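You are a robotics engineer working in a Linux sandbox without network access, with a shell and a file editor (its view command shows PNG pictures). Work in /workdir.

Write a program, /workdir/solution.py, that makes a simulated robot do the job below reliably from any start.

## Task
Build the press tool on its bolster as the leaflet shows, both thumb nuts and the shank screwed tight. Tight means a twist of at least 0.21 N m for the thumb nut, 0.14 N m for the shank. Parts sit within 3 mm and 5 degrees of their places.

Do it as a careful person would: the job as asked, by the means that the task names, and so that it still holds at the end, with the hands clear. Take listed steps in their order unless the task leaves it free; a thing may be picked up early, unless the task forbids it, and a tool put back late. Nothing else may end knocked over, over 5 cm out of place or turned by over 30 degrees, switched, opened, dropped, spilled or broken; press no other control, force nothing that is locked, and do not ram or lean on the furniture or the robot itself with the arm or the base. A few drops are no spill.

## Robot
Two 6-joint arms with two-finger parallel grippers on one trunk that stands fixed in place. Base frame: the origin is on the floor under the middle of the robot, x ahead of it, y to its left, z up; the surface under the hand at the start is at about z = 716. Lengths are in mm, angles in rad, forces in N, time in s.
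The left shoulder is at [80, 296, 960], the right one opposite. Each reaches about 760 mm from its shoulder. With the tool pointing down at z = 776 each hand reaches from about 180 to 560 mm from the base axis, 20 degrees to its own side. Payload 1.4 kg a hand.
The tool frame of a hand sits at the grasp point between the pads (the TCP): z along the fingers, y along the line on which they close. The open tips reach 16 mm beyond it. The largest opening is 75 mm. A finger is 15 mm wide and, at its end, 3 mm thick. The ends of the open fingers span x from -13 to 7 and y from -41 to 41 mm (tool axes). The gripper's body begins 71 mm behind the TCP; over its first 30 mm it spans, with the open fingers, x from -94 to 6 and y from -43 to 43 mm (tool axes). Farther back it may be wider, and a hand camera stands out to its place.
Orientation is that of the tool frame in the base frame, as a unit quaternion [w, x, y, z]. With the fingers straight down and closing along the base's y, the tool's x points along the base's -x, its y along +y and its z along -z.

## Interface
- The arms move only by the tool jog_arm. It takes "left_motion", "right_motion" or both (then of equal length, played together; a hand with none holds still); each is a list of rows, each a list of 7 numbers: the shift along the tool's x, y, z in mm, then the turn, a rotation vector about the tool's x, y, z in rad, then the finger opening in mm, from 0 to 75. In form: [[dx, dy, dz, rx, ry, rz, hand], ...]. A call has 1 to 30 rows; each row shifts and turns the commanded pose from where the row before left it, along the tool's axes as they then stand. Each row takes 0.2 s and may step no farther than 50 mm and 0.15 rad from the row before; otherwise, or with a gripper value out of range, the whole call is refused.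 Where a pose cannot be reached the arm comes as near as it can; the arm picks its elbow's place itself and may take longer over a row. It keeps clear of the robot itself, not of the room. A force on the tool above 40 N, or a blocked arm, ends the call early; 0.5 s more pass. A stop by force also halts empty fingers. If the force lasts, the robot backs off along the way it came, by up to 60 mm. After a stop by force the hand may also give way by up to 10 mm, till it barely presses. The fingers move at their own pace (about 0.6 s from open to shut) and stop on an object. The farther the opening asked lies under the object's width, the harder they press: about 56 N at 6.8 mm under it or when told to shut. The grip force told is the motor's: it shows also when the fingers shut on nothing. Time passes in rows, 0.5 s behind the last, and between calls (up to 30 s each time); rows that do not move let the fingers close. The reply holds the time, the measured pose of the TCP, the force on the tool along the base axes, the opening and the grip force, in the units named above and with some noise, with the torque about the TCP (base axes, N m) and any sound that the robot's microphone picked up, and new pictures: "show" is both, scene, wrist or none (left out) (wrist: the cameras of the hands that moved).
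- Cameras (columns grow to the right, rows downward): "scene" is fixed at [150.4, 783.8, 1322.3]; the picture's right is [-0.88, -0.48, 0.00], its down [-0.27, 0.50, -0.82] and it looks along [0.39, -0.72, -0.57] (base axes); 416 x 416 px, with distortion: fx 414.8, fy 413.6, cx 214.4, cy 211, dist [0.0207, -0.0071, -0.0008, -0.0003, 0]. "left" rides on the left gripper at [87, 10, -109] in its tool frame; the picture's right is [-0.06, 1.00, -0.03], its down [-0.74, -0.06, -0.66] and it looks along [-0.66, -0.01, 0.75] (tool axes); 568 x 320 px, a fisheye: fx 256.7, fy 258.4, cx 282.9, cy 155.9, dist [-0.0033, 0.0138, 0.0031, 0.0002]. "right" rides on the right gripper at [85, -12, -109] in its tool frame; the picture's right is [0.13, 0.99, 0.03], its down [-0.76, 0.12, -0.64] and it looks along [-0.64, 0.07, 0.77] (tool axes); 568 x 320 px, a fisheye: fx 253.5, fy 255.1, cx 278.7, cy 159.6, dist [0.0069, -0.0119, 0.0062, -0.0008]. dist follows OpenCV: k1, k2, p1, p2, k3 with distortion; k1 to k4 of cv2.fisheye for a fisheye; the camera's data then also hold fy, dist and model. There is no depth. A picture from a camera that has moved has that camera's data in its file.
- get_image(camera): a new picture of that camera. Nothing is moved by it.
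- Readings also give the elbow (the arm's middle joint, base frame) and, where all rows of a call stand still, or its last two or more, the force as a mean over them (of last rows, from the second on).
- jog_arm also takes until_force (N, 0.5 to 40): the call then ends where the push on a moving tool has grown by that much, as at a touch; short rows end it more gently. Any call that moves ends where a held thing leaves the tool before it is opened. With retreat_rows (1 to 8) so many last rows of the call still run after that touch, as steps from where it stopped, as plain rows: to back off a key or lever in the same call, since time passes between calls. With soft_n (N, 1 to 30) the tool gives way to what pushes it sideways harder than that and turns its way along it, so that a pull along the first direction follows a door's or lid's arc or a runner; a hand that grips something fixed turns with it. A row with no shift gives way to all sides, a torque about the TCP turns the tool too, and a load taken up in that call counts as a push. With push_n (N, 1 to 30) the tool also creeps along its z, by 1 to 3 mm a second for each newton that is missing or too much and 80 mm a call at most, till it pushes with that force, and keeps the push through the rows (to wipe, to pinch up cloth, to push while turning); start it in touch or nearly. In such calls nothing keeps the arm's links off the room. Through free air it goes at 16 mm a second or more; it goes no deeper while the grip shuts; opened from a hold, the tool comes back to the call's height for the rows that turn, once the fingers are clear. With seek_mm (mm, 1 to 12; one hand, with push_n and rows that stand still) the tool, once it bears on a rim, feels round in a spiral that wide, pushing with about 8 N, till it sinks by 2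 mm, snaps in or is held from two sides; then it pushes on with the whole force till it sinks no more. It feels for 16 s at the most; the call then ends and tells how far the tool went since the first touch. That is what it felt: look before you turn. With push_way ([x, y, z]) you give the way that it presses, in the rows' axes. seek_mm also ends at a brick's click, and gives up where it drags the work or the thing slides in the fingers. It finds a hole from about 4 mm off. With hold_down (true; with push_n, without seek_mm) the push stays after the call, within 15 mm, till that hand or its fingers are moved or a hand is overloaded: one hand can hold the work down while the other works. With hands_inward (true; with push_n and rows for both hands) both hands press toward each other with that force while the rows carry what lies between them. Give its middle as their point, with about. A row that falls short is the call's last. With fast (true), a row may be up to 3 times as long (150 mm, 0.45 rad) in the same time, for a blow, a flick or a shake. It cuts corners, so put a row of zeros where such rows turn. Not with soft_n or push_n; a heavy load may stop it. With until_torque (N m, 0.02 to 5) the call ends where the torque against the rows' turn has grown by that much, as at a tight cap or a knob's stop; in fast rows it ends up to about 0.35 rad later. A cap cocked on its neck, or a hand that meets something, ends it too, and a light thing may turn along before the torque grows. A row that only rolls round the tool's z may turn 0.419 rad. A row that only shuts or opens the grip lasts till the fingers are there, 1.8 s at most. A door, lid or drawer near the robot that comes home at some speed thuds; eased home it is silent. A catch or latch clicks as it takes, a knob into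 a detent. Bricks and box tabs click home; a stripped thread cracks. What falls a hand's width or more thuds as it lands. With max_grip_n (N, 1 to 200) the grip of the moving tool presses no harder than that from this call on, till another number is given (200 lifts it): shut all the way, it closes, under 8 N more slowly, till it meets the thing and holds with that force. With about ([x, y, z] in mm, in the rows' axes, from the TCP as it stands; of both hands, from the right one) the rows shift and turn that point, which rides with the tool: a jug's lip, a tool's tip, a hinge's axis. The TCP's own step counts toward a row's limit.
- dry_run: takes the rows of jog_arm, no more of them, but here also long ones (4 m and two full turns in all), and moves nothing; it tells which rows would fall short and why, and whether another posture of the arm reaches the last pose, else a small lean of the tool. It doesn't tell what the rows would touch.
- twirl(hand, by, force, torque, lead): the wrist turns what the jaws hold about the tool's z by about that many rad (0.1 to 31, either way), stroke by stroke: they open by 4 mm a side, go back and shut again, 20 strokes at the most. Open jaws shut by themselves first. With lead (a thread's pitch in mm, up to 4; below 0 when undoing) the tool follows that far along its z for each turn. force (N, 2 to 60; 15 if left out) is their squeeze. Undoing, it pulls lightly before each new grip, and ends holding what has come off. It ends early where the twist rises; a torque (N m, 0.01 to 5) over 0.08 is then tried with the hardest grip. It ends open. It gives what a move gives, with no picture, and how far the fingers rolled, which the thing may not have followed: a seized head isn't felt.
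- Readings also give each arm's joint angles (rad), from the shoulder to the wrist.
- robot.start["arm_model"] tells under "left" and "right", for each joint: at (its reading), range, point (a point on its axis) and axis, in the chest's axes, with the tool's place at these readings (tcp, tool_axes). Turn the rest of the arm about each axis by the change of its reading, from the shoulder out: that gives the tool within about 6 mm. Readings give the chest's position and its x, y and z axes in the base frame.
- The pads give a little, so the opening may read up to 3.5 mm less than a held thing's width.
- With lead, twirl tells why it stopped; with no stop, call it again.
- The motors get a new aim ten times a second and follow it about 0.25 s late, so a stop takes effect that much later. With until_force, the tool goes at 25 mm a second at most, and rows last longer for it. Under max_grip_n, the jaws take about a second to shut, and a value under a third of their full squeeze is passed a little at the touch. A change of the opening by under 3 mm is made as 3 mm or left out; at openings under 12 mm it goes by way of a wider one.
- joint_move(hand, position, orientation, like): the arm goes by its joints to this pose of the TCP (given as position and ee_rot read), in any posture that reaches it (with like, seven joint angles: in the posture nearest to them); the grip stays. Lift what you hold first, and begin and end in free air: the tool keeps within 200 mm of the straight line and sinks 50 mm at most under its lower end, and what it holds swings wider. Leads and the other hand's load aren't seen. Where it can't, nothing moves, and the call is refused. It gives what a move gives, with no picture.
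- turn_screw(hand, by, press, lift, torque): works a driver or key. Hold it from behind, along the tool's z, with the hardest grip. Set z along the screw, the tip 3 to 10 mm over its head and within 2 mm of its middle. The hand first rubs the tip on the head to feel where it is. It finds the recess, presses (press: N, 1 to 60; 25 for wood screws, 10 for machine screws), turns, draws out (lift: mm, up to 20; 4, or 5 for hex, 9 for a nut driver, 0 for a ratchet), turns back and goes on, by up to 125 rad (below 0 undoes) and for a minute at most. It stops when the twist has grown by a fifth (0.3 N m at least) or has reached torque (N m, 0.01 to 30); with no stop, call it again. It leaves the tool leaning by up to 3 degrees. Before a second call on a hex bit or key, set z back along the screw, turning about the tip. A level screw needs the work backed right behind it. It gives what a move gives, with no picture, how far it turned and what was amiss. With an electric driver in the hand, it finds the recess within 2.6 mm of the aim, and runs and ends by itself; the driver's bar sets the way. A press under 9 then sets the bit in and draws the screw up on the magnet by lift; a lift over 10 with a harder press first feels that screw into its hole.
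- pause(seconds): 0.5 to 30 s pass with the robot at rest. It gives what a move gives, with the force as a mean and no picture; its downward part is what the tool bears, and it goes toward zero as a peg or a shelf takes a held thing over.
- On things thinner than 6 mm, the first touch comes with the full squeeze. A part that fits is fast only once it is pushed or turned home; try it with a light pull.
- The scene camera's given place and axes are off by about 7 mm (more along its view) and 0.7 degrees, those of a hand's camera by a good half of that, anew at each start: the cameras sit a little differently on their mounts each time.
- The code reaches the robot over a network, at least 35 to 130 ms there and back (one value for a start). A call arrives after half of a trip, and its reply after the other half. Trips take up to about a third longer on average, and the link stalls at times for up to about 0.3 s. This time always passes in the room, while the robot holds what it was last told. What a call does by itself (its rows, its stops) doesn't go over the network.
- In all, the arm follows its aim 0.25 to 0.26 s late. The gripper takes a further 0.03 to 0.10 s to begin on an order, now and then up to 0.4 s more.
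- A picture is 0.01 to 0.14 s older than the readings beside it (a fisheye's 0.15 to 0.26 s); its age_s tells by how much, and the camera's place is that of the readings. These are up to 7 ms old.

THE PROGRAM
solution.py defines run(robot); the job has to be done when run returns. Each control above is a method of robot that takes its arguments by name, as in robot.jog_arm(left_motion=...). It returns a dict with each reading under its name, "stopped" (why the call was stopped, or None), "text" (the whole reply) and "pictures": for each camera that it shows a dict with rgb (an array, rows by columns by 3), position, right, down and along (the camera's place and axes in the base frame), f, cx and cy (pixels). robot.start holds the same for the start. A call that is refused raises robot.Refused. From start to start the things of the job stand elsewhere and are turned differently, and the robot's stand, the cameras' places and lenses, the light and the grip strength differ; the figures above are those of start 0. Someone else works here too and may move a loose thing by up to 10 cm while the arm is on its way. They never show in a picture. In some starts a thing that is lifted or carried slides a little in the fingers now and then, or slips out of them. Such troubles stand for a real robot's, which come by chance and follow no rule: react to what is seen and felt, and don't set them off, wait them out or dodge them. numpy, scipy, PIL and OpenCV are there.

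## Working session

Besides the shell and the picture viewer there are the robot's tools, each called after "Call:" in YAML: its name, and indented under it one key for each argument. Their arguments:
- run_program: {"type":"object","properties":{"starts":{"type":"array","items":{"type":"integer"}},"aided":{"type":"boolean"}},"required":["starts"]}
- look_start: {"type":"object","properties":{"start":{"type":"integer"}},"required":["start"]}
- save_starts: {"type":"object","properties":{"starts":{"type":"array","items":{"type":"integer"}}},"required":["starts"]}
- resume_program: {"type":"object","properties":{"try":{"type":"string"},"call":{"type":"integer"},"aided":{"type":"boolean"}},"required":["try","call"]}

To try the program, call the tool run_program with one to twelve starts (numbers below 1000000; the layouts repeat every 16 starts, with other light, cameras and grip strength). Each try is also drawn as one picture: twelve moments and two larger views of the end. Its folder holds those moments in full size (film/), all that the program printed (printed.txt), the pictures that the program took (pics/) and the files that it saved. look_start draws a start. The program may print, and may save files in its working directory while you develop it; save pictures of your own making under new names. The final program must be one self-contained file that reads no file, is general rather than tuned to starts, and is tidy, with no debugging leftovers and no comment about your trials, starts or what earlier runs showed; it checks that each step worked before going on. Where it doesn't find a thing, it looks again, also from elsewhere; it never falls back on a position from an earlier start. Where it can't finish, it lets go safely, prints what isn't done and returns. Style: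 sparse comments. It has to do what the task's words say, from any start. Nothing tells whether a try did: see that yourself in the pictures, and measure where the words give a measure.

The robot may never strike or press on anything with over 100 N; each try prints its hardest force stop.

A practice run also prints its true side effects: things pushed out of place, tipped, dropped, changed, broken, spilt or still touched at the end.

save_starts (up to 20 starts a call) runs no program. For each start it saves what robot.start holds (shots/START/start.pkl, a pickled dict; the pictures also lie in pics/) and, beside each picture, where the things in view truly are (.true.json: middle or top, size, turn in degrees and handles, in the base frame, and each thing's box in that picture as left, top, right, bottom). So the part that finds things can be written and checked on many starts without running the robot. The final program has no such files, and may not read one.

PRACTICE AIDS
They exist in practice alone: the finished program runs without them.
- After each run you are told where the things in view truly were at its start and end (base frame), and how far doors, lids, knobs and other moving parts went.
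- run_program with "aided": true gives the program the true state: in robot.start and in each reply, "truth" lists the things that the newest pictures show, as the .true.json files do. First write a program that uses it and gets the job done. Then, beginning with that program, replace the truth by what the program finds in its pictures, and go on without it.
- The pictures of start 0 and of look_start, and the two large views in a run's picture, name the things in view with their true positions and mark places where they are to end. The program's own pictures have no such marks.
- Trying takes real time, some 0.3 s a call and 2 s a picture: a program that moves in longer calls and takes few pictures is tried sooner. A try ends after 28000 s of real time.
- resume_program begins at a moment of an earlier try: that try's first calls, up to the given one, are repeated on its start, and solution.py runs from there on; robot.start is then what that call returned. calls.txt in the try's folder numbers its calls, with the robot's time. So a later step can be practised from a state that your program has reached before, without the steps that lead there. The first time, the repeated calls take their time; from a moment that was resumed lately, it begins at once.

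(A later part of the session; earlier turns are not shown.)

```bash
cd /workdir && sed -i 's/^        raise$/        print("EXC", traceback.format_exc().splitlines()[-1])/' src/z_dev.py && ./lg 010_start5 | grep -v -E "reach|trim|cand|look|route|way" | cut -c1-130
```

```text
[75 95] SURVEY 1.00 []
[75 95] PLAN dowel -36.80 [528.8 104.1 31.6]
[77 123] confirm [-1.2 0.8 0] 0.60 0.29
[86 140] GRIP dowel -0.61 [0.5 0.1 0.9]
[87 140] track 0.50 0 [0 -0 0 -0.1 0.1 0] 0.40
[90 145] body [-0 -0.1 -0.1] 0.99
[90 145] track 2.50 0 [0.1 -0.1 0 -1.3 -0.2 0] 0.54
[93 149] body [0.3 -1.5 7.8] 0.63
[93 149] track 2.50 0 [0 -0 0 -0 -0.3 -0] 0.54
[96 155] PECK dowel 0 [0 0] [0.1 -0.8 -2.2]
[97 156] lower 0.00 [-0.7 -0.5 15.7] [-6.4 2.2 4.8] [-3.5 3.9 5]
[98 158] lower 6.00 [0.8 -0.2 11.8] [-8.2 0.2 5.4] [-4 3.9 9.3]
[99 160] lower 0.00 [-0.8 -1 12] [-6.4 0.9 -0.2] [-0.3 2.2 7.6]
[100 163] lower 6.00 [-0.4 -1.3 10.3] [-6.5 -2.4 1.3] [-0.7 -0.3 10.9]
[101 165] lower 6.00 [-0.1 -0.8 9] [-5.3 -3.9 0.8] [-4.7 3.6 10.5]
[102 168] lower 12.00 [0.4 -0.7 -0.2] [0.5 -0.2 0.7] [-4.2 2.8 15]
[106 172] SEEN dowel 1.00 0.30 0.26 0.30
[106 172] PLAN dowel 36.80 [517.2 153.3 31.6]
[108 176] confirm [0.4 0.5 0] 0.75 0.31
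[117 193] GRIP dowel -0.91 [0.5 -0.3 -0]
[118 193] track 0.00 0 [0 0 0 -0 0 0] 0.50
[121 201] body [0 0.2 -0.5] 0.83
[121 201] track 0.00 0 [0.1 0 0 0.7 -0 0] 0.41
[126 209] body [-0.1 -0.6 -1.1] 0.78
[126 209] track 0.50 0 [-0 0 -0 0.2 -0.2 0] 0.40
[127 211] PECK dowel 0 [0 0] [-0.2 0.4 -1.9]
[128 212] lower 0.00 [-0.6 0.6 16.3] [2.3 10.5 -1.1] [4.6 -2.9 6.2]
[129 215] lower 6.00 [-0.4 0.1 11.7] [-3.5 4.9 -0.9] [2.4 -1.8 9.8]
[130 217] lower 0.00 [-0.9 0.4 11.9] [-1.9 5.3 -1.4] [-0.5 0.5 8.4]
[131 219] lower 6.00 [-0.6 0.3 11.2] [-3.3 5.2 -0.8] [2.6 -0.9 12.4]
[132 221] lower 12.00 [-1.3 -0.9 3.5] [-7.6 4 3.8] [-1.5 1.1 15.2]
[133 224] lower 12.00 [-1.3 -0.4 0.4] [-5.5 7.9 3.8] [-0.8 0.4 14.9]
[134 225] lower 12.00 [-1.5 -0.8 0.6] [-5.6 6 3] [3.3 -2 15.8]
[138 229] SEEN dowel -1.50 0.31 0.30 0.31
[138 229] PLAN die plate 0 [337.1 -190.1 6.9]
[141 239] confirm [0 -0.4 -1.4] 0.75 0.75
[147 250] GRIP die plate -0.33 [0.7 0 0.9]
[148 250] track 0.00 -9 [0.1 0.1 0 0.6 -0.4 -1.2] 0.60
[151 257] body [-0.4 -1.3 2.9] 0.95
[151 257] track 0.00 -9 [0.1 0.2 0 0.7 -0 -1.4] 0.61
[154 262] body [-1.3 0.7 -6.7] 0.98
[154 262] track 0.00 -9 [0.1 0.1 0 1 -0.8 1.1] 0.62
[156 266] PECK die plate 0 [0 0] [-0.2 -0.2 -4.4]
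[157 267] lower 0.00 [-0.5 -0.2 31.8] [8.9 3.3 0.7] [-5.5 -3.8 -2.6]
[158 269] lower 0.00 [-0.2 0.3 15.8] [9 3.3 1.4] [-0.1 0 0.4]
[159 272] lower 0.00 [-0.3 -0.1 1.9] [6.9 5 1.1] [-0.4 -1.5 -0.5]
[160 273] lower 0.00 [-0.2 -0 1.3] [6.9 5 0.7] [-2 -1.8 -1.5]
[161 275] lower 6.00 [-0.4 -0.9 -0.1] [4.4 4.3 2.1] [-4.3 -3.7 3.4]
[165 278] SEEN die plate -1.00 0.54 0.49 0.54
[165 278] PLAN spacer -36.80 [309.1 33.4 4.6]
[167 284] confirm [-0.8 -0.1 0] 0.89 0.51
[176 300] GRIP spacer -0.61 [0.3 0.9 2.8]
[177 300] track 0.00 0 [0.1 0 0 0.1 -0.1 -0] 0.60
[180 307] body [1 -0 6] 0.72
[180 307] track 0.00 0 [0 0.1 0 0.4 -0 -0.1] 0.66
[182 309] body [-1.2 0.5 0.9] 0.74
[182 309] track 0.00 0 [0.2 0 0 0.3 -0.3 -0.1] 0.70
[185 315] PECK spacer 0 [0 0] [-0.4 -0.8 -8.7]
[186 316] lower 0.00 [0 -0.1 12.6] [3.4 2.2 9.1] [0.9 -1.2 3.5]
[187 318] lower 6.00 [-1.1 -0.2 -0.3] [-7.6 4.5 1.1] [-1.6 -0.5 6.1]
[191 322] SEEN spacer -0.50 0.42 0.40 0.42
[191 322] PLAN spacer 36.80 [390.8 278.3 4.6]
[194 332] confirm [0 -0.1 0] 0.77 0.59
[201 344] GRIP spacer -0.81 [0.2 0.6 -0.8]
[202 344] track -0.50 0 [0.2 0 0 -0.1 -0.1 0] 0.84
[205 350] body [-0.5 0.6 0.4] 0.79
[205 350] track -0.50 0 [0.2 0 0 -0.1 -0.1 -0] 0.74
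[207 352] body [-1.3 0.6 -6] 0.76
[207 352] track 0.00 0 [0 0.1 0 0.1 -0.1 -0] 0.82
[209 355] PECK spacer 0 [0 0] [-0.1 0.1 -9.3]
[210 357] lower 0.00 [-0.5 0.1 8.9] [-0.9 4.6 -8] [0.5 -0.2 2.6]
[214 360] SEEN spacer -0.50 0.49 0.49 0.49
[214 360] PLAN stripper plate 0 [558.9 -235.3 4.7]
[217 370] confirm [-0 -0.3 -0.6] 0.85 0.85
[225 385] GRIP stripper plate -0.33 [-0.3 -0.3 -0.8]
[226 385] track 0.00 0 [0.1 0.1 0 0.3 -0.6 0] 0.76
[230 395] body [-1.7 -2.2 2] 0.80
[230 395] track 0.00 0 [0.1 0.2 0 0.1 -1.2 1] 0.66
[235 404] body [1 1 -6.3] 0.86
[235 404] track 0.00 0 [0.2 0.1 0 -0.1 -1.3 -0] 0.73
[237 407] PECK stripper plate 0 [0 0] [-1 -0.7 -10]
[238 409] lower 0.00 [-0.9 -0.9 1] [-10.8 2.6 -1.7] [3.5 3.3 5]
[239 411] lower 6.00 [0.1 -2.1 0.2] [-10.3 2.1 -3.6] [4.6 5.3 11.1]
[243 415] SEEN stripper plate -1.00 0.78 0.74 0.78
[243 415] PLAN pillar -65.80 [505.5 202.6 51.8]
[247 427] confirm [-0.6 0.1 0] 0.71 0.38
[253 438] GRIP pillar -0.51 [-0.4 -0.2 -0.3]
[254 438] track 1.00 22 [-0 -0 0 -0.5 0.1 0] 0.70
[257 444] body [1.1 -0.6 -3.1] 0.66
[257 444] track 3.50 0 [-0 -0.1 0 -1.3 0.2 -0.1] 0.75
[259 446] body [-2.5 -1.2 -50.5] 0.31
[259 446] Traceback (most recent call last):
 File "solution.py", line 1707, in run
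 (globals().get('experiment') or final_run)(robot)
 ~~~~~~~~~~~~~~~~~~~~~~~~~~~~~~~~~~~~~~~~~~^^^^^^^
 File "solution.py", line 1626, in run
 Builder(robot).build()
 ~~~~~~~~~~~~~~~~~~~~^^
 File "solution.py", line 1620, in build
 self.install(step, x)
 ~~~~~~~~~~~~^^^^^^^^^
 File "solution.py", line 1608, in install
 hold.put(stop)
 ~~~~~~~~^^^^^^
 File "solution.py", line 1397, in put
 self.enter(seat, mouth)
 ~~~~~~~~~~^^^^^^^^^^^^^
 File "solution.py", line 1413, in enter
 self.sight(seat)
 ~~~~~~~~~~^^^^^^
 File "solution.py", line 1380, in sight
 raise Lost(seat.body[0])
<run_path>.Lost: the bolster is not where it was

[259 446] END wall 504.69
```

```bash
cd /workdir && wc -l src/*.py && cat build.py && cat src/a_geom.py src/b_view.py
```

```text
  124 src/a_geom.py
  176 src/b_view.py
  145 src/c_model.py
  165 src/d_calib.py
  174 src/e_parts.py
  159 src/f_bench.py
  166 src/g_arm.py
  209 src/h_plan.py
  194 src/i_hand.py
  114 src/k_job.py
   85 src/z_dev.py
 1711 total
"""build.py [final | experiment.py [state.pkl]]"""
import sys, glob, re, base64, zlib
text = ''.join(open(f).read() for f in sorted(glob.glob('/workdir/src/[a-y]_*.py')))
if sys.argv[1:] == ['final']:
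    text = re.sub(r'(?m)^ *(note|dump)\(.*\n', '', text).rstrip() + '\n'
else:
    text += '\n\n' + open('/workdir/src/z_dev.py').read()
    if len(sys.argv) > 2:
        text += f"\nSTATE = zlib.decompress(base64.b64decode({base64.b64encode(zlib.compress(open(sys.argv[2], 'rb').read()))!r}))\n"
    if len(sys.argv) > 1:
        text += '\n' + open(sys.argv[1]).read()
compile(text, 'solution.py', 'exec')
open('/workdir/solution.py', 'w').write(text)
print(len(text.splitlines()), 'lines', len(text), 'bytes')
"""Builds the press tool on its bolster with two soft arms and their hand cameras.

Lengths are in mm. The world frame is the base frame with the bench top at z = 0.
Knots in the bench top calibrate the arms; parts are found by fitting their outlines.
"""
import copy
import itertools
from collections import namedtuple
from functools import cached_property, partial

import cv2
import numpy as np
from scipy import ndimage, sparse
from scipy.sparse.csgraph import connected_components, dijkstra
from scipy.spatial import ConvexHull, cKDTree

X, Y, Z = np.eye(3)


class Trouble(Exception):
    """A step did not work out."""


# ---------------------------------------------------------------- geometry

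def norm(v):
    return np.sqrt((np.asarray(v) ** 2).sum(-1))


def unit(v):
    return v / (norm(v)[..., None] + 1e-12)


def cross(a, b):
    return a[..., [1, 2, 0]] * b[..., [2, 0, 1]] - a[..., [2, 0, 1]] * b[..., [1, 2, 0]]


def wrap(angle, period=2 * np.pi):
    return (angle + period / 2) % period - period / 2


def rot(v):
    return cv2.Rodrigues(np.array(v, float))[0]


def rotvec(R):
    return cv2.Rodrigues(np.array(R[:3, :3], float))[0].ravel()


def quat_matrix(q):
    v = np.array(q[1:], float)
    return rot(unit(v) * 2 * np.arctan2(norm(v), q[0]))


def frame(p=(0, 0, 0), R=np.eye(3)):
    T = np.eye(4)
    T[:3, :3], T[:3, 3] = R, p
    return T


def inv(T):
    return frame(-T[:3, :3].T @ T[:3, 3], T[:3, :3].T)


def carry(T, points):
    return np.asarray(points, float) @ T[:3, :3].T + T[:3, 3]


def nudged(T, shift=(0, 0, 0), turn=(0, 0, 0), about=None):
    """T turned about a point (its origin by default) and shifted, in world axes."""
    R = rot(turn)
    about = T[:3, 3] if about is None else about
    return frame(about + R @ (T[:3, 3] - about) + shift, R @ T[:3, :3])


def offset(A, B):
    """The shift and turn that nudge A onto B."""
    return np.concatenate([B[:3, 3] - A[:3, 3], rotvec(B[:3, :3] @ A[:3, :3].T)])


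def heading(v):
    return np.arctan2(v[1], v[0])


def spokes(count, start=0.0):
    a = start + np.arange(count) * 2 * np.pi / count
    return np.stack([np.cos(a), np.sin(a), 0 * a], 1)


def segment(a, b, step):
    """Points along a line, and its direction at each."""
    a, b = np.array(a, float), np.array(b, float)
    n = max(1, int(round(norm(b - a) / step)))
    return a + np.outer((np.arange(n) + 0.5) / n, b - a), np.tile(unit(b - a), (n, 1))


def corners(xs, ys, zs):
    return np.array(list(itertools.product(xs, ys, zs)), float)


class Solid:
    """A convex body."""

    def __init__(self, points, planes=None):
        self.points = np.asarray(points, float)
        self.planes = np.unique(ConvexHull(self.points).equations.round(6), axis=0) if planes is None else planes
        self.centre = (self.points.max(0) + self.points.min(0)) / 2
        self.radius = norm(self.points - self.centre).max()

    def at(self, T):
        normals = self.planes[:, :3] @ T[:3, :3].T
        return Solid(carry(T, self.points), np.column_stack([normals, self.planes[:, 3] - normals @ T[:3, 3]]))

    def distance(self, points):
        return (points @ self.planes[:, :3].T + self.planes[:, 3]).max(-1)

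    def hides(self, eye, points, grow=0.0):
        """Which of the points lie behind or in the body as seen from eye."""
        room = grow - self.planes[:, :3] @ eye - self.planes[:, 3]
        rate = (points - eye) @ self.planes[:, :3].T + 1e-9
        t = room / rate
        return np.where(rate < 0, t, 0).max(-1) < np.where(rate > 0, t, 1).min(-1).clip(None, 1)


# ---------------------------------------------------------------- pictures

def blur(image, sigma):
    return cv2.GaussianBlur(image, (0, 0), sigma)


class View:
    """A fisheye picture with the camera's pose T and the solids that block its sight."""

    def __init__(self, picture, T, blockers=(), white=1.0):
        self.rgb = (np.asarray(picture["rgb"]) / white).astype(np.float32)
        self.focal = np.array([picture["f"], picture["fy"]])
        self.middle = np.array([picture["cx"], picture["cy"]])
        self.lens = np.array(picture["dist"])[3::-1]
        self.T = T
        self.blockers = list(blockers)

    @property
    def eye(self):
        return self.T[:3, 3]

    def stretch(self, angle):
        return 1 + angle ** 2 * np.polyval(self.lens, angle ** 2)

    def pixels(self, points):
        p = (points - self.eye) @ self.T[:3, :3]
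        r = norm(p[..., :2]) + 1e-9
        angle = np.arctan2(r, p[..., 2]).clip(0, 1.4)
        return p[..., :2] * (angle * self.stretch(angle) / r)[..., None] * self.focal + self.middle

    def on_level(self, pixels, z=0.0):
        p = (pixels - self.middle) / self.focal
        angle = norm(p)
        for _ in range(8):
            angle = norm(p) / self.stretch(angle)
        rays = np.concatenate([unit(p) * np.sin(angle)[..., None], np.cos(angle)[..., None]], -1) @ self.T[:3, :3].T
        return self.eye + rays * ((z - self.eye[2]) / rays[..., 2])[..., None]

    def inside(self, pixels, margin=3):
        size = np.array(self.rgb.shape[1::-1])
        framed = ((pixels > margin) & (pixels < size - 1 - margin)).all(-1)
        return framed & (norm(pixels - self.middle) < size[0] / 2 - 10 - margin)

    def sees(self, points, others=()):
        seen = self.inside(self.pixels(points))
        rays = unit(points - self.eye)
        for solids, grow in ((self.blockers, 1.2), (others, 0.0)):
            if solids and seen.any():
                ways, radii = np.array([s.centre for s in solids]) - self.eye, np.array([s.radius for s in solids])
                near = (ways ** 2).sum(1) - (rays @ ways.T) ** 2 < (radii + 2) ** 2
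                for k in np.flatnonzero(near[seen].any(0)):
                    seen &= ~solids[k].hides(self.eye, points, grow)
        return seen

    def sample(self, pixels, image=None):
        pixels = np.asarray(pixels, np.float32)
        return cv2.remap(self.rgb if image is None else image, pixels[..., 0], pixels[..., 1],
                         cv2.INTER_CUBIC, borderMode=cv2.BORDER_REPLICATE)

    @cached_property
    def open_pixels(self):
        """1 where the picture shows the room rather than the hand or the lens's rim."""
        rows, cols = np.indices(self.rgb.shape[:2])
        mask = self.inside(np.dstack([cols, rows]), 1).astype(np.uint8)
        steps = np.linspace(0, 1, 5)[:, None, None, None]
        for solid in self.blockers:
            points = (solid.points[:, None] * steps + solid.points * (1 - steps)).reshape(-1, 3)
            cv2.fillConvexPoly(mask, cv2.convexHull(self.pixels(points).round().astype(np.int32)), 0)
        return cv2.erode(mask, np.ones((7, 7))).astype(np.float32)

    @cached_property
    def colours(self):
        hue, purity, light = cv2.split(cv2.cvtColor(blur(self.rgb, 0.8) + 3, cv2.COLOR_RGB2HSV))
        wood = (hue > 12) & (hue < 65) & (purity > 0.16) & (light > 30)
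        light = light / np.median(np.append(light[wood], 120))
        usual = cv2.blur(purity * wood, (61, 61)) / (cv2.blur(wood.astype(np.float32), (61, 61)) + 1e-3)
        return {"wood": wood,
                "gold": wood & (purity > usual + 0.1),
                "grey": (purity < 0.15) & (light > 0.45),
                "black": (purity < 0.25) & (light < 0.55),
                "red": ((hue < 18) | (hue > 345)) & (purity > 0.6),
                "blue": (abs(hue - 220) < 25) & (purity > 0.45),
                "green": (abs(hue - 135) < 40) & (purity > 0.28)}

    @cached_property
    def grain(self):
        """Edge strength from 0 to 1, as a vector at twice the angle of the edge's normal."""
        smooth, light = blur(self.rgb, 0.7), 8 * (norm(blur(self.rgb, 2)) + 30)[..., None]
        across, down = cv2.Sobel(smooth, -1, 1, 0) / light, cv2.Sobel(smooth, -1, 0, 1) / light
        doubled = np.dstack([(across ** 2 - down ** 2).sum(-1), 2 * (across * down).sum(-1)])
        return blur(doubled / (norm(doubled) + 0.04 ** 2)[..., None], 0.8)

    def without_edges(self, outlines):
        """A copy of the view that is blind to the edges along known outlines."""
        view = copy.copy(self)
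        view.grain = self.grain.copy()
        for points, tangents in outlines:
            ends = np.stack([self.pixels(points + reach * tangents) for reach in (-1.5, 1.5)], 1)
            cv2.polylines(view.grain, list((16 * ends).round().astype(np.int32)), False, 0, 2, cv2.LINE_8, 4)
        return view

    def shows(self, colour, pixels):
        return self.sample(pixels, self.colours[colour].astype(np.float32))

    def agreement(self, points, tangents, shifts):
        """How well an outline follows the picture's edges, summed over its points, for each shift."""
        across, down = self.normals(points, tangents)[1].T
        doubled = np.column_stack([across ** 2 - down ** 2, 2 * across * down])
        return (self.sample(self.pixels(points + shifts[:, None]), self.grain) * doubled).sum((1, 2))

    def plan(self, corner, shape, z=0.0, step=1.0):
        """The picture laid onto a level grid (rows along x), and where that is valid."""
        coarse = np.indices((shape[0] // 4, shape[1] // 4)) * 4 + 1.5
        points = np.dstack([corner[0] + coarse[0] * step, corner[1] + coarse[1] * step, 0 * coarse[0] + z])
        pixels = cv2.resize(self.pixels(points).astype(np.float32), shape[::-1], interpolation=cv2.INTER_LINEAR)
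        laid = self.sample(pixels, np.dstack([self.rgb, self.open_pixels]))
        return laid[..., :3].clip(0, 255), laid[..., 3] > 0.9

    def normals(self, points, tangents):
        pixels = self.pixels(points)
        along = unit(self.pixels(points + 0.1 * tangents) - pixels)
        return pixels, along[..., ::-1] * [1, -1]

    def contrast(self, pixels, normals, reach):
        """Relative colour change across the outline, every half pixel within reach of it."""
        steps = np.arange(-int(2 * reach) - 2, int(2 * reach) + 3) / 2
        line = pixels[:, None] + steps[:, None] * normals[:, None]
        aside = 0.6 * normals[:, None, ::-1] * [1, -1]
        colour = (self.sample(line + aside) + self.sample(line - aside)) / 2
        change = norm(colour[:, 4:] + colour[:, 3:-1] - colour[:, 1:-3] - colour[:, :-4]) / 1.5
        return steps[2:-2], change / (norm(colour).mean(1, keepdims=True) + 30)

    def edges(self, pixels, normals, reach):
        """How far along each normal the likeliest edge lies, and how far to trust it."""
        steps, change = self.contrast(pixels, normals, reach + 0.5)
        before, here, after = change[:, :-2], change[:, 1:-1], change[:, 2:]
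        merit = np.sqrt(here) * ((here >= before) & (here > after)) * np.exp(-0.7 * (steps[1:-1] / reach) ** 2)
        best = np.arange(len(pixels)), merit.argmax(1)
        bend = np.maximum(2 * here[best] - before[best] - after[best], 1e-6)
        where = steps[1:-1][best[1]] + (0.25 * (after[best] - before[best]) / bend).clip(-0.5, 0.5)
        return where, ((here[best] - 0.04) / 0.16).clip(0, 1) * (merit[best] > 0)


def fit_outlines(outlines, spread, reaches=(4, 3, 2, 1.5, 1.5)):
    """Fits parameters of zero mean and the given spread to the edges in pictures.

    outlines(x) lists (view, points, tangents, points as a function of x) for what is in sight at x.
    Returns x, its covariance and the share of the outline that lies on edges.
    """
    spread = np.array(spread, float)
    x = np.zeros(len(spread))
    prior = np.diag(spread ** -2)
    information, share = prior, 0.0
    for reach in reaches:
        slopes, misses, trusts = [], [], []
        for view, points, tangents, model in outlines(x):
            if len(points):
                pixels, normals = view.normals(points, tangents)
                miss, trust = view.edges(pixels, normals, reach)
                moved = view.pixels(np.array([model(x + d) for d in np.diag(spread * 1e-3)]))
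                slopes.append(((moved - pixels) * normals).sum(-1).T / (spread * 1e-3))
                misses.append(miss)
                trusts.append(trust)
        if not slopes:
            return x, np.linalg.inv(prior), 0.0
        J, miss, trust = np.vstack(slopes), np.concatenate(misses), np.concatenate(trusts)
        step = 0 * x
        for width in np.linspace(reach, 0.3 * reach, 5):
            weight = 2 * trust / (1 + ((miss - J @ step) / width) ** 2) ** 2
            information = (J.T * weight) @ J + prior
            step = np.linalg.solve(information, (J.T * weight) @ miss - prior @ x)
        x = x + step
        share = np.mean(np.minimum(2 * trust, 1) * (abs(miss - J @ step) < 0.8))
    return x, np.linalg.inv(information), share
```

```bash
cd /workdir && cat src/c_model.py src/d_calib.py
```

```text
# ---------------------------------------------------------------- the arm's model

JOINTS = [0, 1, 3, 4, 5, 6]
MIDWAY = np.array([0, 0.5, 1.5, 1.1, 1.57, 0])
FRICTION = np.array([7, 28, 17, 13, 14, 14]) * 1e-3  # how far a joint trails its command
BENCH_HEIGHT = 720.0
TIP = 15.5
WRIST = np.array([-44, 0, -166.3])
SHOULDER_OFFSET, UPPER_ARM, FOREARM, WRIST_LINK, STRAIGHT_ELBOW = 20.0, 264.0, 252.2, 74.0, 0.24

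# Rows: joint offset, give under weight, give under drive, gear error, slack, base pose, flange pose, stretch.
ERROR_MEAN = 1e-3 * np.array([[0, 10, 0, 0, 0, 0], [0, 0, 1.8, 6.7, 2.8, 0], [-3.3, -1.8, -1.3, -1.2, -2.3, -2.6],
                              [0, 12, 7, 4, 3.5, -2], [0, 0, 0, 2, 2.1, 0], [0, 0, -3e3, 0, -17, 0],
                              [0, 0, 0, 1.4, -2.9, 0], [-7, 0, 0, 0, 0, 0]])
ERROR_SPREAD = 1e-3 * np.array([[25, 20, 20, 50, 35, 50], [0.1, 1.5, 2.5, 3, 2.5, 0.1], [0.7] * 6, [3, 8, 8, 6, 5, 2],
                                [0.1, 0.1, 0.1, 1, 1, 0.1], [10e3, 8e3, 12e3, 10, 10, 1],
                                [3e3, 3e3, 5e3, 8, 8, 8], [16, 2, 2, 3, 4, 2]])

# A finger's outline as its camera sees it, with y counted from the pad.
FINGER_OUTLINE = np.array([[-40.8, 0, -34.3], [-8.3, 0, 14.5], [4.8, 0, 15.1], [7.3, 1.85, 12.0],
                           [7.3, 6.6, -14.8], [6.9, 19.2, -44.0], [8.5, 22.8, -57.3]])
FINGER = [[(x, y, TIP) for x in (-8.5, 6) for y in (0, 2.5)] + [(x, y, -15) for x in (-28, 7) for y in (0, 7)],
          [(x, y, -15) for x in (-28, 7) for y in (0, 7)]
          + [(7, 20, -44), (-48, 14, -44), *corners((-62, 8), (0, 23), (-58, -71))],
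          corners((-94, -60), (0, 12), (-58, -71))]
FINGERS = {side: [Solid(np.array(points) * [1, side, 1]) for points in FINGER] for side in (1, -1)}


def camera_pose(picture):
    return frame(picture["position"], rot(rotvec(np.array([picture[k] for k in ("right", "down", "along")]).T)))


class ArmModel:
    """Where the tool is read to be, and where it truly is, for given motor angles."""

    def __init__(self, side, start):
        given = start["arm_model"][side]
        chest = np.array(start["chest position"]) - BENCH_HEIGHT * Z
        self.side = side
        self.zero = np.array(given["at"])[JOINTS]
        self.limits = np.array(given["range"])[JOINTS].T
        self.pivots = np.array(given["point"])[JOINTS] + chest
        self.axes = unit(np.array(given["axis"])[JOINTS])
        self.home = frame(given["tcp"] + chest, rot(rotvec(np.array(given["tool_axes"]).T)))
        self.mount = inv(self.home) @ frame(-BENCH_HEIGHT * Z) @ camera_pose(start["pictures"][side])
        self.base = self.pivots[0] * [1, 1, 0]
        self.error = ERROR_MEAN.copy()
        self.error_cov = np.diag(ERROR_SPREAD.ravel() ** 2)
        self.bias = np.zeros(6)
        self.white = np.ones(3)
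        eye = self.mount[:3, 3]
        self.housing = [Solid(corners((-94, 10), (-43, 43), (-66, -101))),
                        Solid(corners((-90, -10), (-34, 34), (-101, -200)))]
        self.camera = [Solid(corners((-14, 14), (-14, 14), (-28, 0))).at(self.mount),
                       Solid(corners((-12, eye[0] + 8), (eye[1] - 8, eye[1] + 8), (eye[2] - 22, eye[2] - 3)))]

    def chain(self, q):
        """The tool's pose as read, its Jacobian and the joints' places."""
        R, t = np.eye(3), np.zeros(3)
        axes, pivots = np.empty((2, 6, 3))
        for i, (axis, pivot, angle) in enumerate(zip(self.axes, self.pivots, q - self.zero)):
            axes[i], pivots[i] = R @ axis, R @ pivot + t
            R = R @ rot(axis * angle)
            t = pivots[i] - R @ pivot
        T = frame(t, R) @ self.home
        return T, np.vstack([cross(axes, T[:3, 3] - pivots).T, axes.T]), pivots

    def weight(self, q):
        """The torque that the arm's own weight puts on each joint, in N m."""
        T, J, pivots = self.chain(q)
        centres = np.vstack([(pivots[1:4] + pivots[2:5]) / 2, pivots[5] + 30 * T[:3, 2]])
        borne = np.array([1.5, 1.0, 0.5, 1.1]) * (np.array([1, 2, 3, 5]) >= np.arange(6)[:, None])
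        levers = borne @ centres - borne.sum(1)[:, None] * pivots
        return 9.81e-3 * (cross(levers, -Z) * J[3:].T).sum(1)

    def error_terms(self, q, lead):
        weight = self.weight(q)
        return np.array([np.ones(6), weight, 2 * np.arcsinh(lead / FRICTION / 2), q - MIDWAY, np.tanh(10 * weight)])

    def true_pose(self, q, lead=0.0, slopes=False):
        """The tool's true pose; lead is how far the joints' commands are ahead of them."""
        terms = self.error_terms(q, lead)
        T, J, pivots = self.chain(q + (self.error[:5] * terms).sum(0))
        base, flange, stretch = self.error[5:]
        by_stretch = np.kron(np.eye(6, 3), (T[:3, 3] - self.base - 300 * X)[:2])
        T = nudged(T, base[:3] + by_stretch[:3] @ stretch, base[3:], pivots[0]) @ frame(flange[:3], rot(flange[3:]))
        if not slopes:
            return nudged(T, self.bias[:3], self.bias[3:])
        by_base = np.eye(6)
        by_base[:3, 3:] = cross(np.eye(3), T[:3, 3] - pivots[0]).T
        return T, np.hstack([*(J * term for term in terms), by_base, np.kron(np.eye(2), T[:3, :3]), by_stretch])

    def postures(self, T):
        """Rough joint angles for any number of tool poses, in closed form."""
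        T = nudged(np.eye(4), -self.error[5, :3], -self.error[5, 3:], self.pivots[0]) @ T
        wrist = T[..., :3, :3] @ (WRIST - self.error[6, :3]) + T[..., :3, 3] - self.base
        out, way = unit(wrist * [1, 1, 0]), self.axes[0, 2]
        across = np.einsum("...i,...ij->j...", cross(Z, out), T[..., :3, :3])
        pitch = np.arctan2((out * T[..., :3, 2]).sum(-1), T[..., 2, 2]) % (2 * np.pi)
        span = (wrist[..., 2] - self.pivots[1, 2] + 1j * (norm(wrist[..., :2]) - SHOULDER_OFFSET)
                - WRIST_LINK * np.exp(1j * pitch))
        bend = np.arccos(((abs(span) ** 2 - UPPER_ARM ** 2 - FOREARM ** 2) / (2 * UPPER_ARM * FOREARM)).clip(-1, 1))
        shoulder, elbow = np.angle(span / (UPPER_ARM + FOREARM * np.exp(1j * bend))), bend + STRAIGHT_ELBOW
        return np.stack([way * np.arctan2(out[..., 1], out[..., 0]), shoulder, elbow, pitch - shoulder - elbow,
                         np.arccos(way * across[2].clip(-1, 1)), way * np.arctan2(*across[:2])], -1) - self.error[0]

    def solve(self, T, lead=0.0):
        """Motor angles that truly put the tool at T."""
        q, scale = self.postures(T), np.array([1, 1, 1, 250, 250, 250])
        for _ in range(15):
            q[2] = max(q[2], STRAIGHT_ELBOW + 0.1)
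            miss, J = offset(self.true_pose(q, lead), T) * scale, self.chain(q)[1] * scale[:, None]
            if norm(miss) < 0.05:
                return q
            q += np.linalg.solve(J.T @ J + 4 * np.eye(6), J.T @ miss).clip(-0.3, 0.3)
        raise Trouble(f"the {self.side} arm cannot reach that far")

    def leeway(self, q):
        """How far the nearest joint is from its limit, or the elbow from nearly straight."""
        return np.minimum(np.minimum(q - self.limits[0], self.limits[1] - q).min(-1), q[..., 2] - STRAIGHT_ELBOW - 0.22)

    def hand(self, gap):
        return [solid.at(frame(side * gap / 2 * Y)) for side in (1, -1) for solid in FINGERS[side]] + self.housing

    def fit_mount(self, pictures):
        """Corrects the camera's place and colour cast by the fingers in (picture, opening) pairs."""
        def outline(gap, x):
            ends = [(FINGER_OUTLINE + (gap + 0.6 + x[6]) / 2 * Y) * [1, side, 1] for side in (1, -1)]
            lines = [segment(a, b, 2.2) for e in ends for a, b in list(zip(e, e[1:]))[0 if gap > 30 else 2:]]
            points, tangents = (np.vstack(column) for column in zip(*lines))
            return carry(nudged(np.eye(4), x[:3], x[3:6], self.mount[:3, 3]), points), tangents

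        views = [(View(picture, self.mount), gap) for picture, gap in pictures]
        x, _, share = fit_outlines(
            lambda x: [(view, *outline(gap, x), lambda y, gap=gap: outline(gap, y)[0]) for view, gap in views],
            [4, 3, 4, 0.005, 0.005, 0.005, 0.3], (14, 10, 7, 5, 3, 2, 2, 1.5))
        if share > 0.55:
            self.mount = inv(nudged(np.eye(4), x[:3], x[3:6], self.mount[:3, 3])) @ self.mount
        face = corners([7], (-12, -9, 9, 12), (-40, -45, -50))
        grey = np.median([view.sample(view.pixels(face + np.sign(face) * gap / 2 * Y)[None])
                          for view, gap in ((View(p, self.mount), gap) for p, gap in pictures)], (1, 2)).sum(0)
        self.white = grey / grey.mean()
        return share > 0.55


# ---------------------------------------------------------------- calibration on the bench's knots

PLAN_CORNER, PLAN_SHAPE = np.array([60, -700]), (840, 1440)
WOBBLE = np.array([0.6, 0.6, 0.5, 0.002, 0.002, 0.002])  # what the arm's model leaves unexplained


def find_knots(view):
    """Pixels of small dark spots with plain wood all round."""
    rgb, valid = view.plan(PLAN_CORNER, PLAN_SHAPE)
    log = np.log(rgb + 6)
    light = log[..., :2].mean(-1)
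    smooth, warmth = blur(light, 1.8), blur(log[..., 0] - log[..., 2], 2)
    spot = blur(light, 4.5) - smooth
    valid = cv2.erode(valid.astype(np.uint8), np.ones((23, 23)), borderValue=0) > 0
    rows, cols = np.nonzero((spot == cv2.dilate(spot, np.ones((9, 9)))) & (spot > 0.014) & (spot < 0.25) & valid)
    ring = (9 * spokes(24)).round().astype(int)
    found = []
    for i, j in zip(rows, cols):
        around = i + ring[:, 0], j + ring[:, 1]
        ray = np.array([*(PLAN_CORNER + [i, j]), 0]) - view.eye
        if (np.ptp(smooth[around]) > min(0.3, 7 * spot[i, j]) or smooth[around].min() < smooth[i, j] + 0.015
                or warmth[around].min() < 0.12 or np.ptp(warmth[around]) > 0.2
                or norm(ray) > 560 or -ray[2] < 0.4 * norm(ray)):
            continue
        s = spot[i - 1:i + 2, j - 1:j + 2]
        twist = (s[0, 2] + s[2, 0] - s[0, 0] - s[2, 2]) / 4
        bend = np.array([[2 * s[1, 1] - s[0, 1] - s[2, 1], twist], [twist, 2 * s[1, 1] - s[1, 0] - s[1, 2]]])
        weak, strong = np.linalg.eigvalsh(bend)
        if weak > strong / 4.5:
            shift = np.linalg.solve(bend, [s[2, 1] - s[0, 1], s[1, 2] - s[1, 0]]) / 2
            found.append([*(PLAN_CORNER + [i, j] + shift), 0])
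    return view.pixels(np.array(found).reshape(-1, 3))


def match_spots(a, b):
    """Index pairs of the spots that two roughly aligned plans have in common."""
    i, j = np.nonzero(norm(a[:, None] - b) < 55)
    if len(i) < 8:
        return []
    best = []
    for angle, scale in itertools.product(np.linspace(-0.13, 0.13, 11), np.linspace(0.91, 1.09, 7)):
        shifts = b[j] - scale * (a[i] - a[i].mean(0)) @ rot(angle * Z)[:2, :2]
        agree = max(cKDTree(shifts).query_ball_point(shifts, 3.5), key=len)
        best = max(best, agree, key=len)
    i, j = i[best], j[best]
    for tolerance in (4, 3, 2, 1.5):
        H = cv2.findHomography(a[i], b[j], cv2.RANSAC, tolerance)[0] if len(i) >= 7 else None
        if H is None:
            return []
        miss, nearest = cKDTree(b).query(cv2.perspectiveTransform(a[None], H)[0])
        i = np.flatnonzero(miss < tolerance)
        j = nearest[i]
    return list(zip(i, j)) if len(i) >= 10 else []


class Shot(View):
    """A hand camera's picture with the arm's state when it was taken."""

    def __init__(self, picture, arm, q, lead, gap):
        super().__init__(picture, None, white=arm.white)
        self.arm, self.q, self.lead, self.gap = arm, q, lead, gap
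        self.wobble = arm.bias.copy()
        self.settle()

    @cached_property
    def knots(self):
        return find_knots(self)

    def settle(self):
        T, self.slopes = self.arm.true_pose(self.q, self.lead, slopes=True)
        self.tool = nudged(T, self.wobble[:3], self.wobble[3:])
        self.T = self.tool @ self.arm.mount
        self.blockers = [solid.at(self.tool) for solid in self.arm.hand(self.gap)]

    def sightings(self, which, marks, width):
        """Weighted pixel misses of knots, and their slopes by the tool's pose and by the marks."""
        marks = np.column_stack([marks, np.zeros(len(marks))])
        pixels = self.pixels(marks)
        miss = self.knots[which] - pixels
        weight = (3 / (1 + (norm(miss) / width) ** 2))[:, None]
        by_mark = np.stack([(self.pixels(marks + 0.01 * e) - pixels) * 100 * weight for e in np.eye(3)], -1)
        by_pose = np.concatenate([-by_mark, cross(by_mark, (marks - self.tool[:3, 3])[:, None])], -1)
        return (miss * weight).ravel(), by_pose.reshape(-1, 6), by_mark[..., :2]


def adjust(shots, links, rounds, width):
    """Bundle adjustment of the arms' errors and the linked knots; returns the knots' places."""
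    arms = list(dict.fromkeys(shot.arm for shot in shots))
    places = np.vstack([shot.on_level(shot.knots)[:, :2] for shot in shots])
    graph = sparse.coo_matrix((np.ones(len(links)), np.array(links).T), (len(places),) * 2)
    label = connected_components(graph, directed=False)[1]
    kept = np.flatnonzero(np.bincount(label) >= 2)
    marks = np.array([np.median(places[label == k], 0) for k in kept])
    labels = np.split(label, np.cumsum([len(shot.knots) for shot in shots])[:-1])
    n = ERROR_MEAN.size
    spread = np.concatenate([ERROR_SPREAD.ravel()] * len(arms) + [WOBBLE] * len(shots) + [np.full(marks.size, 50)])
    first_shot, first_mark = n * len(arms), len(spread) - marks.size
    for narrow in np.geomspace(width, 0.6, rounds):
        state = np.concatenate([(arm.error - ERROR_MEAN).ravel() for arm in arms]
                               + [shot.wobble for shot in shots] + [np.zeros(marks.size)])
        H, g = np.diag(spread ** -2), -state / spread ** 2
        for k, (shot, seen) in enumerate(zip(shots, labels)):
            which = np.flatnonzero(np.isin(seen, kept))
            index = np.searchsorted(kept, seen[which])
            miss, by_pose, by_mark = shot.sightings(which, marks[index], narrow)
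            J = np.zeros((len(miss), len(spread)))
            J[:, n * arms.index(shot.arm):][:, :n] = by_pose @ shot.slopes
            J[:, first_shot + 6 * k:][:, :6] = by_pose
            for row, m in enumerate(index):
                J[2 * row:2 * row + 2, first_mark + 2 * m:][:, :2] = by_mark[row]
            H, g = H + J.T @ J, g + J.T @ miss
        step = np.linalg.solve(H, g)
        marks += step[first_mark:].reshape(-1, 2)
        for k, arm in enumerate(arms):
            arm.error += step[n * k:][:n].reshape(-1, 6)
        for k, shot in enumerate(shots):
            shot.wobble += step[first_shot + 6 * k:][:6]
            shot.settle()
    covariance = np.linalg.inv(H[:first_mark, :first_mark])
    for k, arm in enumerate(arms):
        arm.error_cov = covariance[n * k:, n * k:][:n, :n]
    return marks


def calibrate(shots):
    """Calibrates the arms on their pictures; returns the map of knots."""
    first = np.cumsum([0] + [len(shot.knots) for shot in shots])
    places = [shot.on_level(shot.knots)[:, :2].copy() for shot in shots]
    links = [(first[a] + i, first[b] + j) for a in range(len(shots)) for b in range(a)
             for i, j in match_spots(places[a], places[b])]
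    if len(links) < 30:
        raise Trouble("the bench shows too few marks to calibrate on")
    adjust(shots, links, 12, 25)
    places = [shot.on_level(shot.knots)[:, :2].copy() for shot in shots]
    links += [(first[a] + i, first[b] + j) for a in range(len(shots)) for b in range(a)
              if shots[a].arm is not shots[b].arm for i, j in match_spots(places[a], places[b])]
    marks = adjust(shots, links, 8, 25)
    for radius in (3, 2, 1.5):
        tree = cKDTree(np.vstack([shot.on_level(shot.knots) for shot in shots]))
        marks = adjust(shots, sorted(tree.query_pairs(radius)), 4, radius)
    return marks


def locate(shot, marks, slack=1.0):
    """Refines a shot's pose on the map of knots; unless slack is raised, its arm's model learns from it."""
    arm = shot.arm
    own = np.diag((WOBBLE * slack) ** 2)
    prior = np.linalg.inv(shot.slopes @ arm.error_cov @ shot.slopes.T + own)
    tree, which = cKDTree(marks), []
    for radius in (7, 5, 3, 2, 1.5, 1.5):
        gap, nearest = tree.query(shot.on_level(shot.knots)[:, :2])
        which = np.flatnonzero(gap < radius)
        miss, J, _ = shot.sightings(which, marks[nearest[which]], 0.4 * radius)
        shot.wobble += np.linalg.solve(J.T @ J + prior, J.T @ miss - prior @ shot.wobble)
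        shot.settle()
    if slack == 1 and len(which) >= 6:
        gain = arm.error_cov @ shot.slopes.T @ prior
        learnt = gain @ shot.wobble
        arm.error += learnt.reshape(-1, 6)
        arm.error_cov = arm.error_cov - gain @ (np.linalg.inv(prior) - np.linalg.inv(J.T @ J + prior)) @ gain.T
        shot.wobble -= shot.slopes @ learnt
    arm.bias = shot.wobble.copy()
    return len(which)
```

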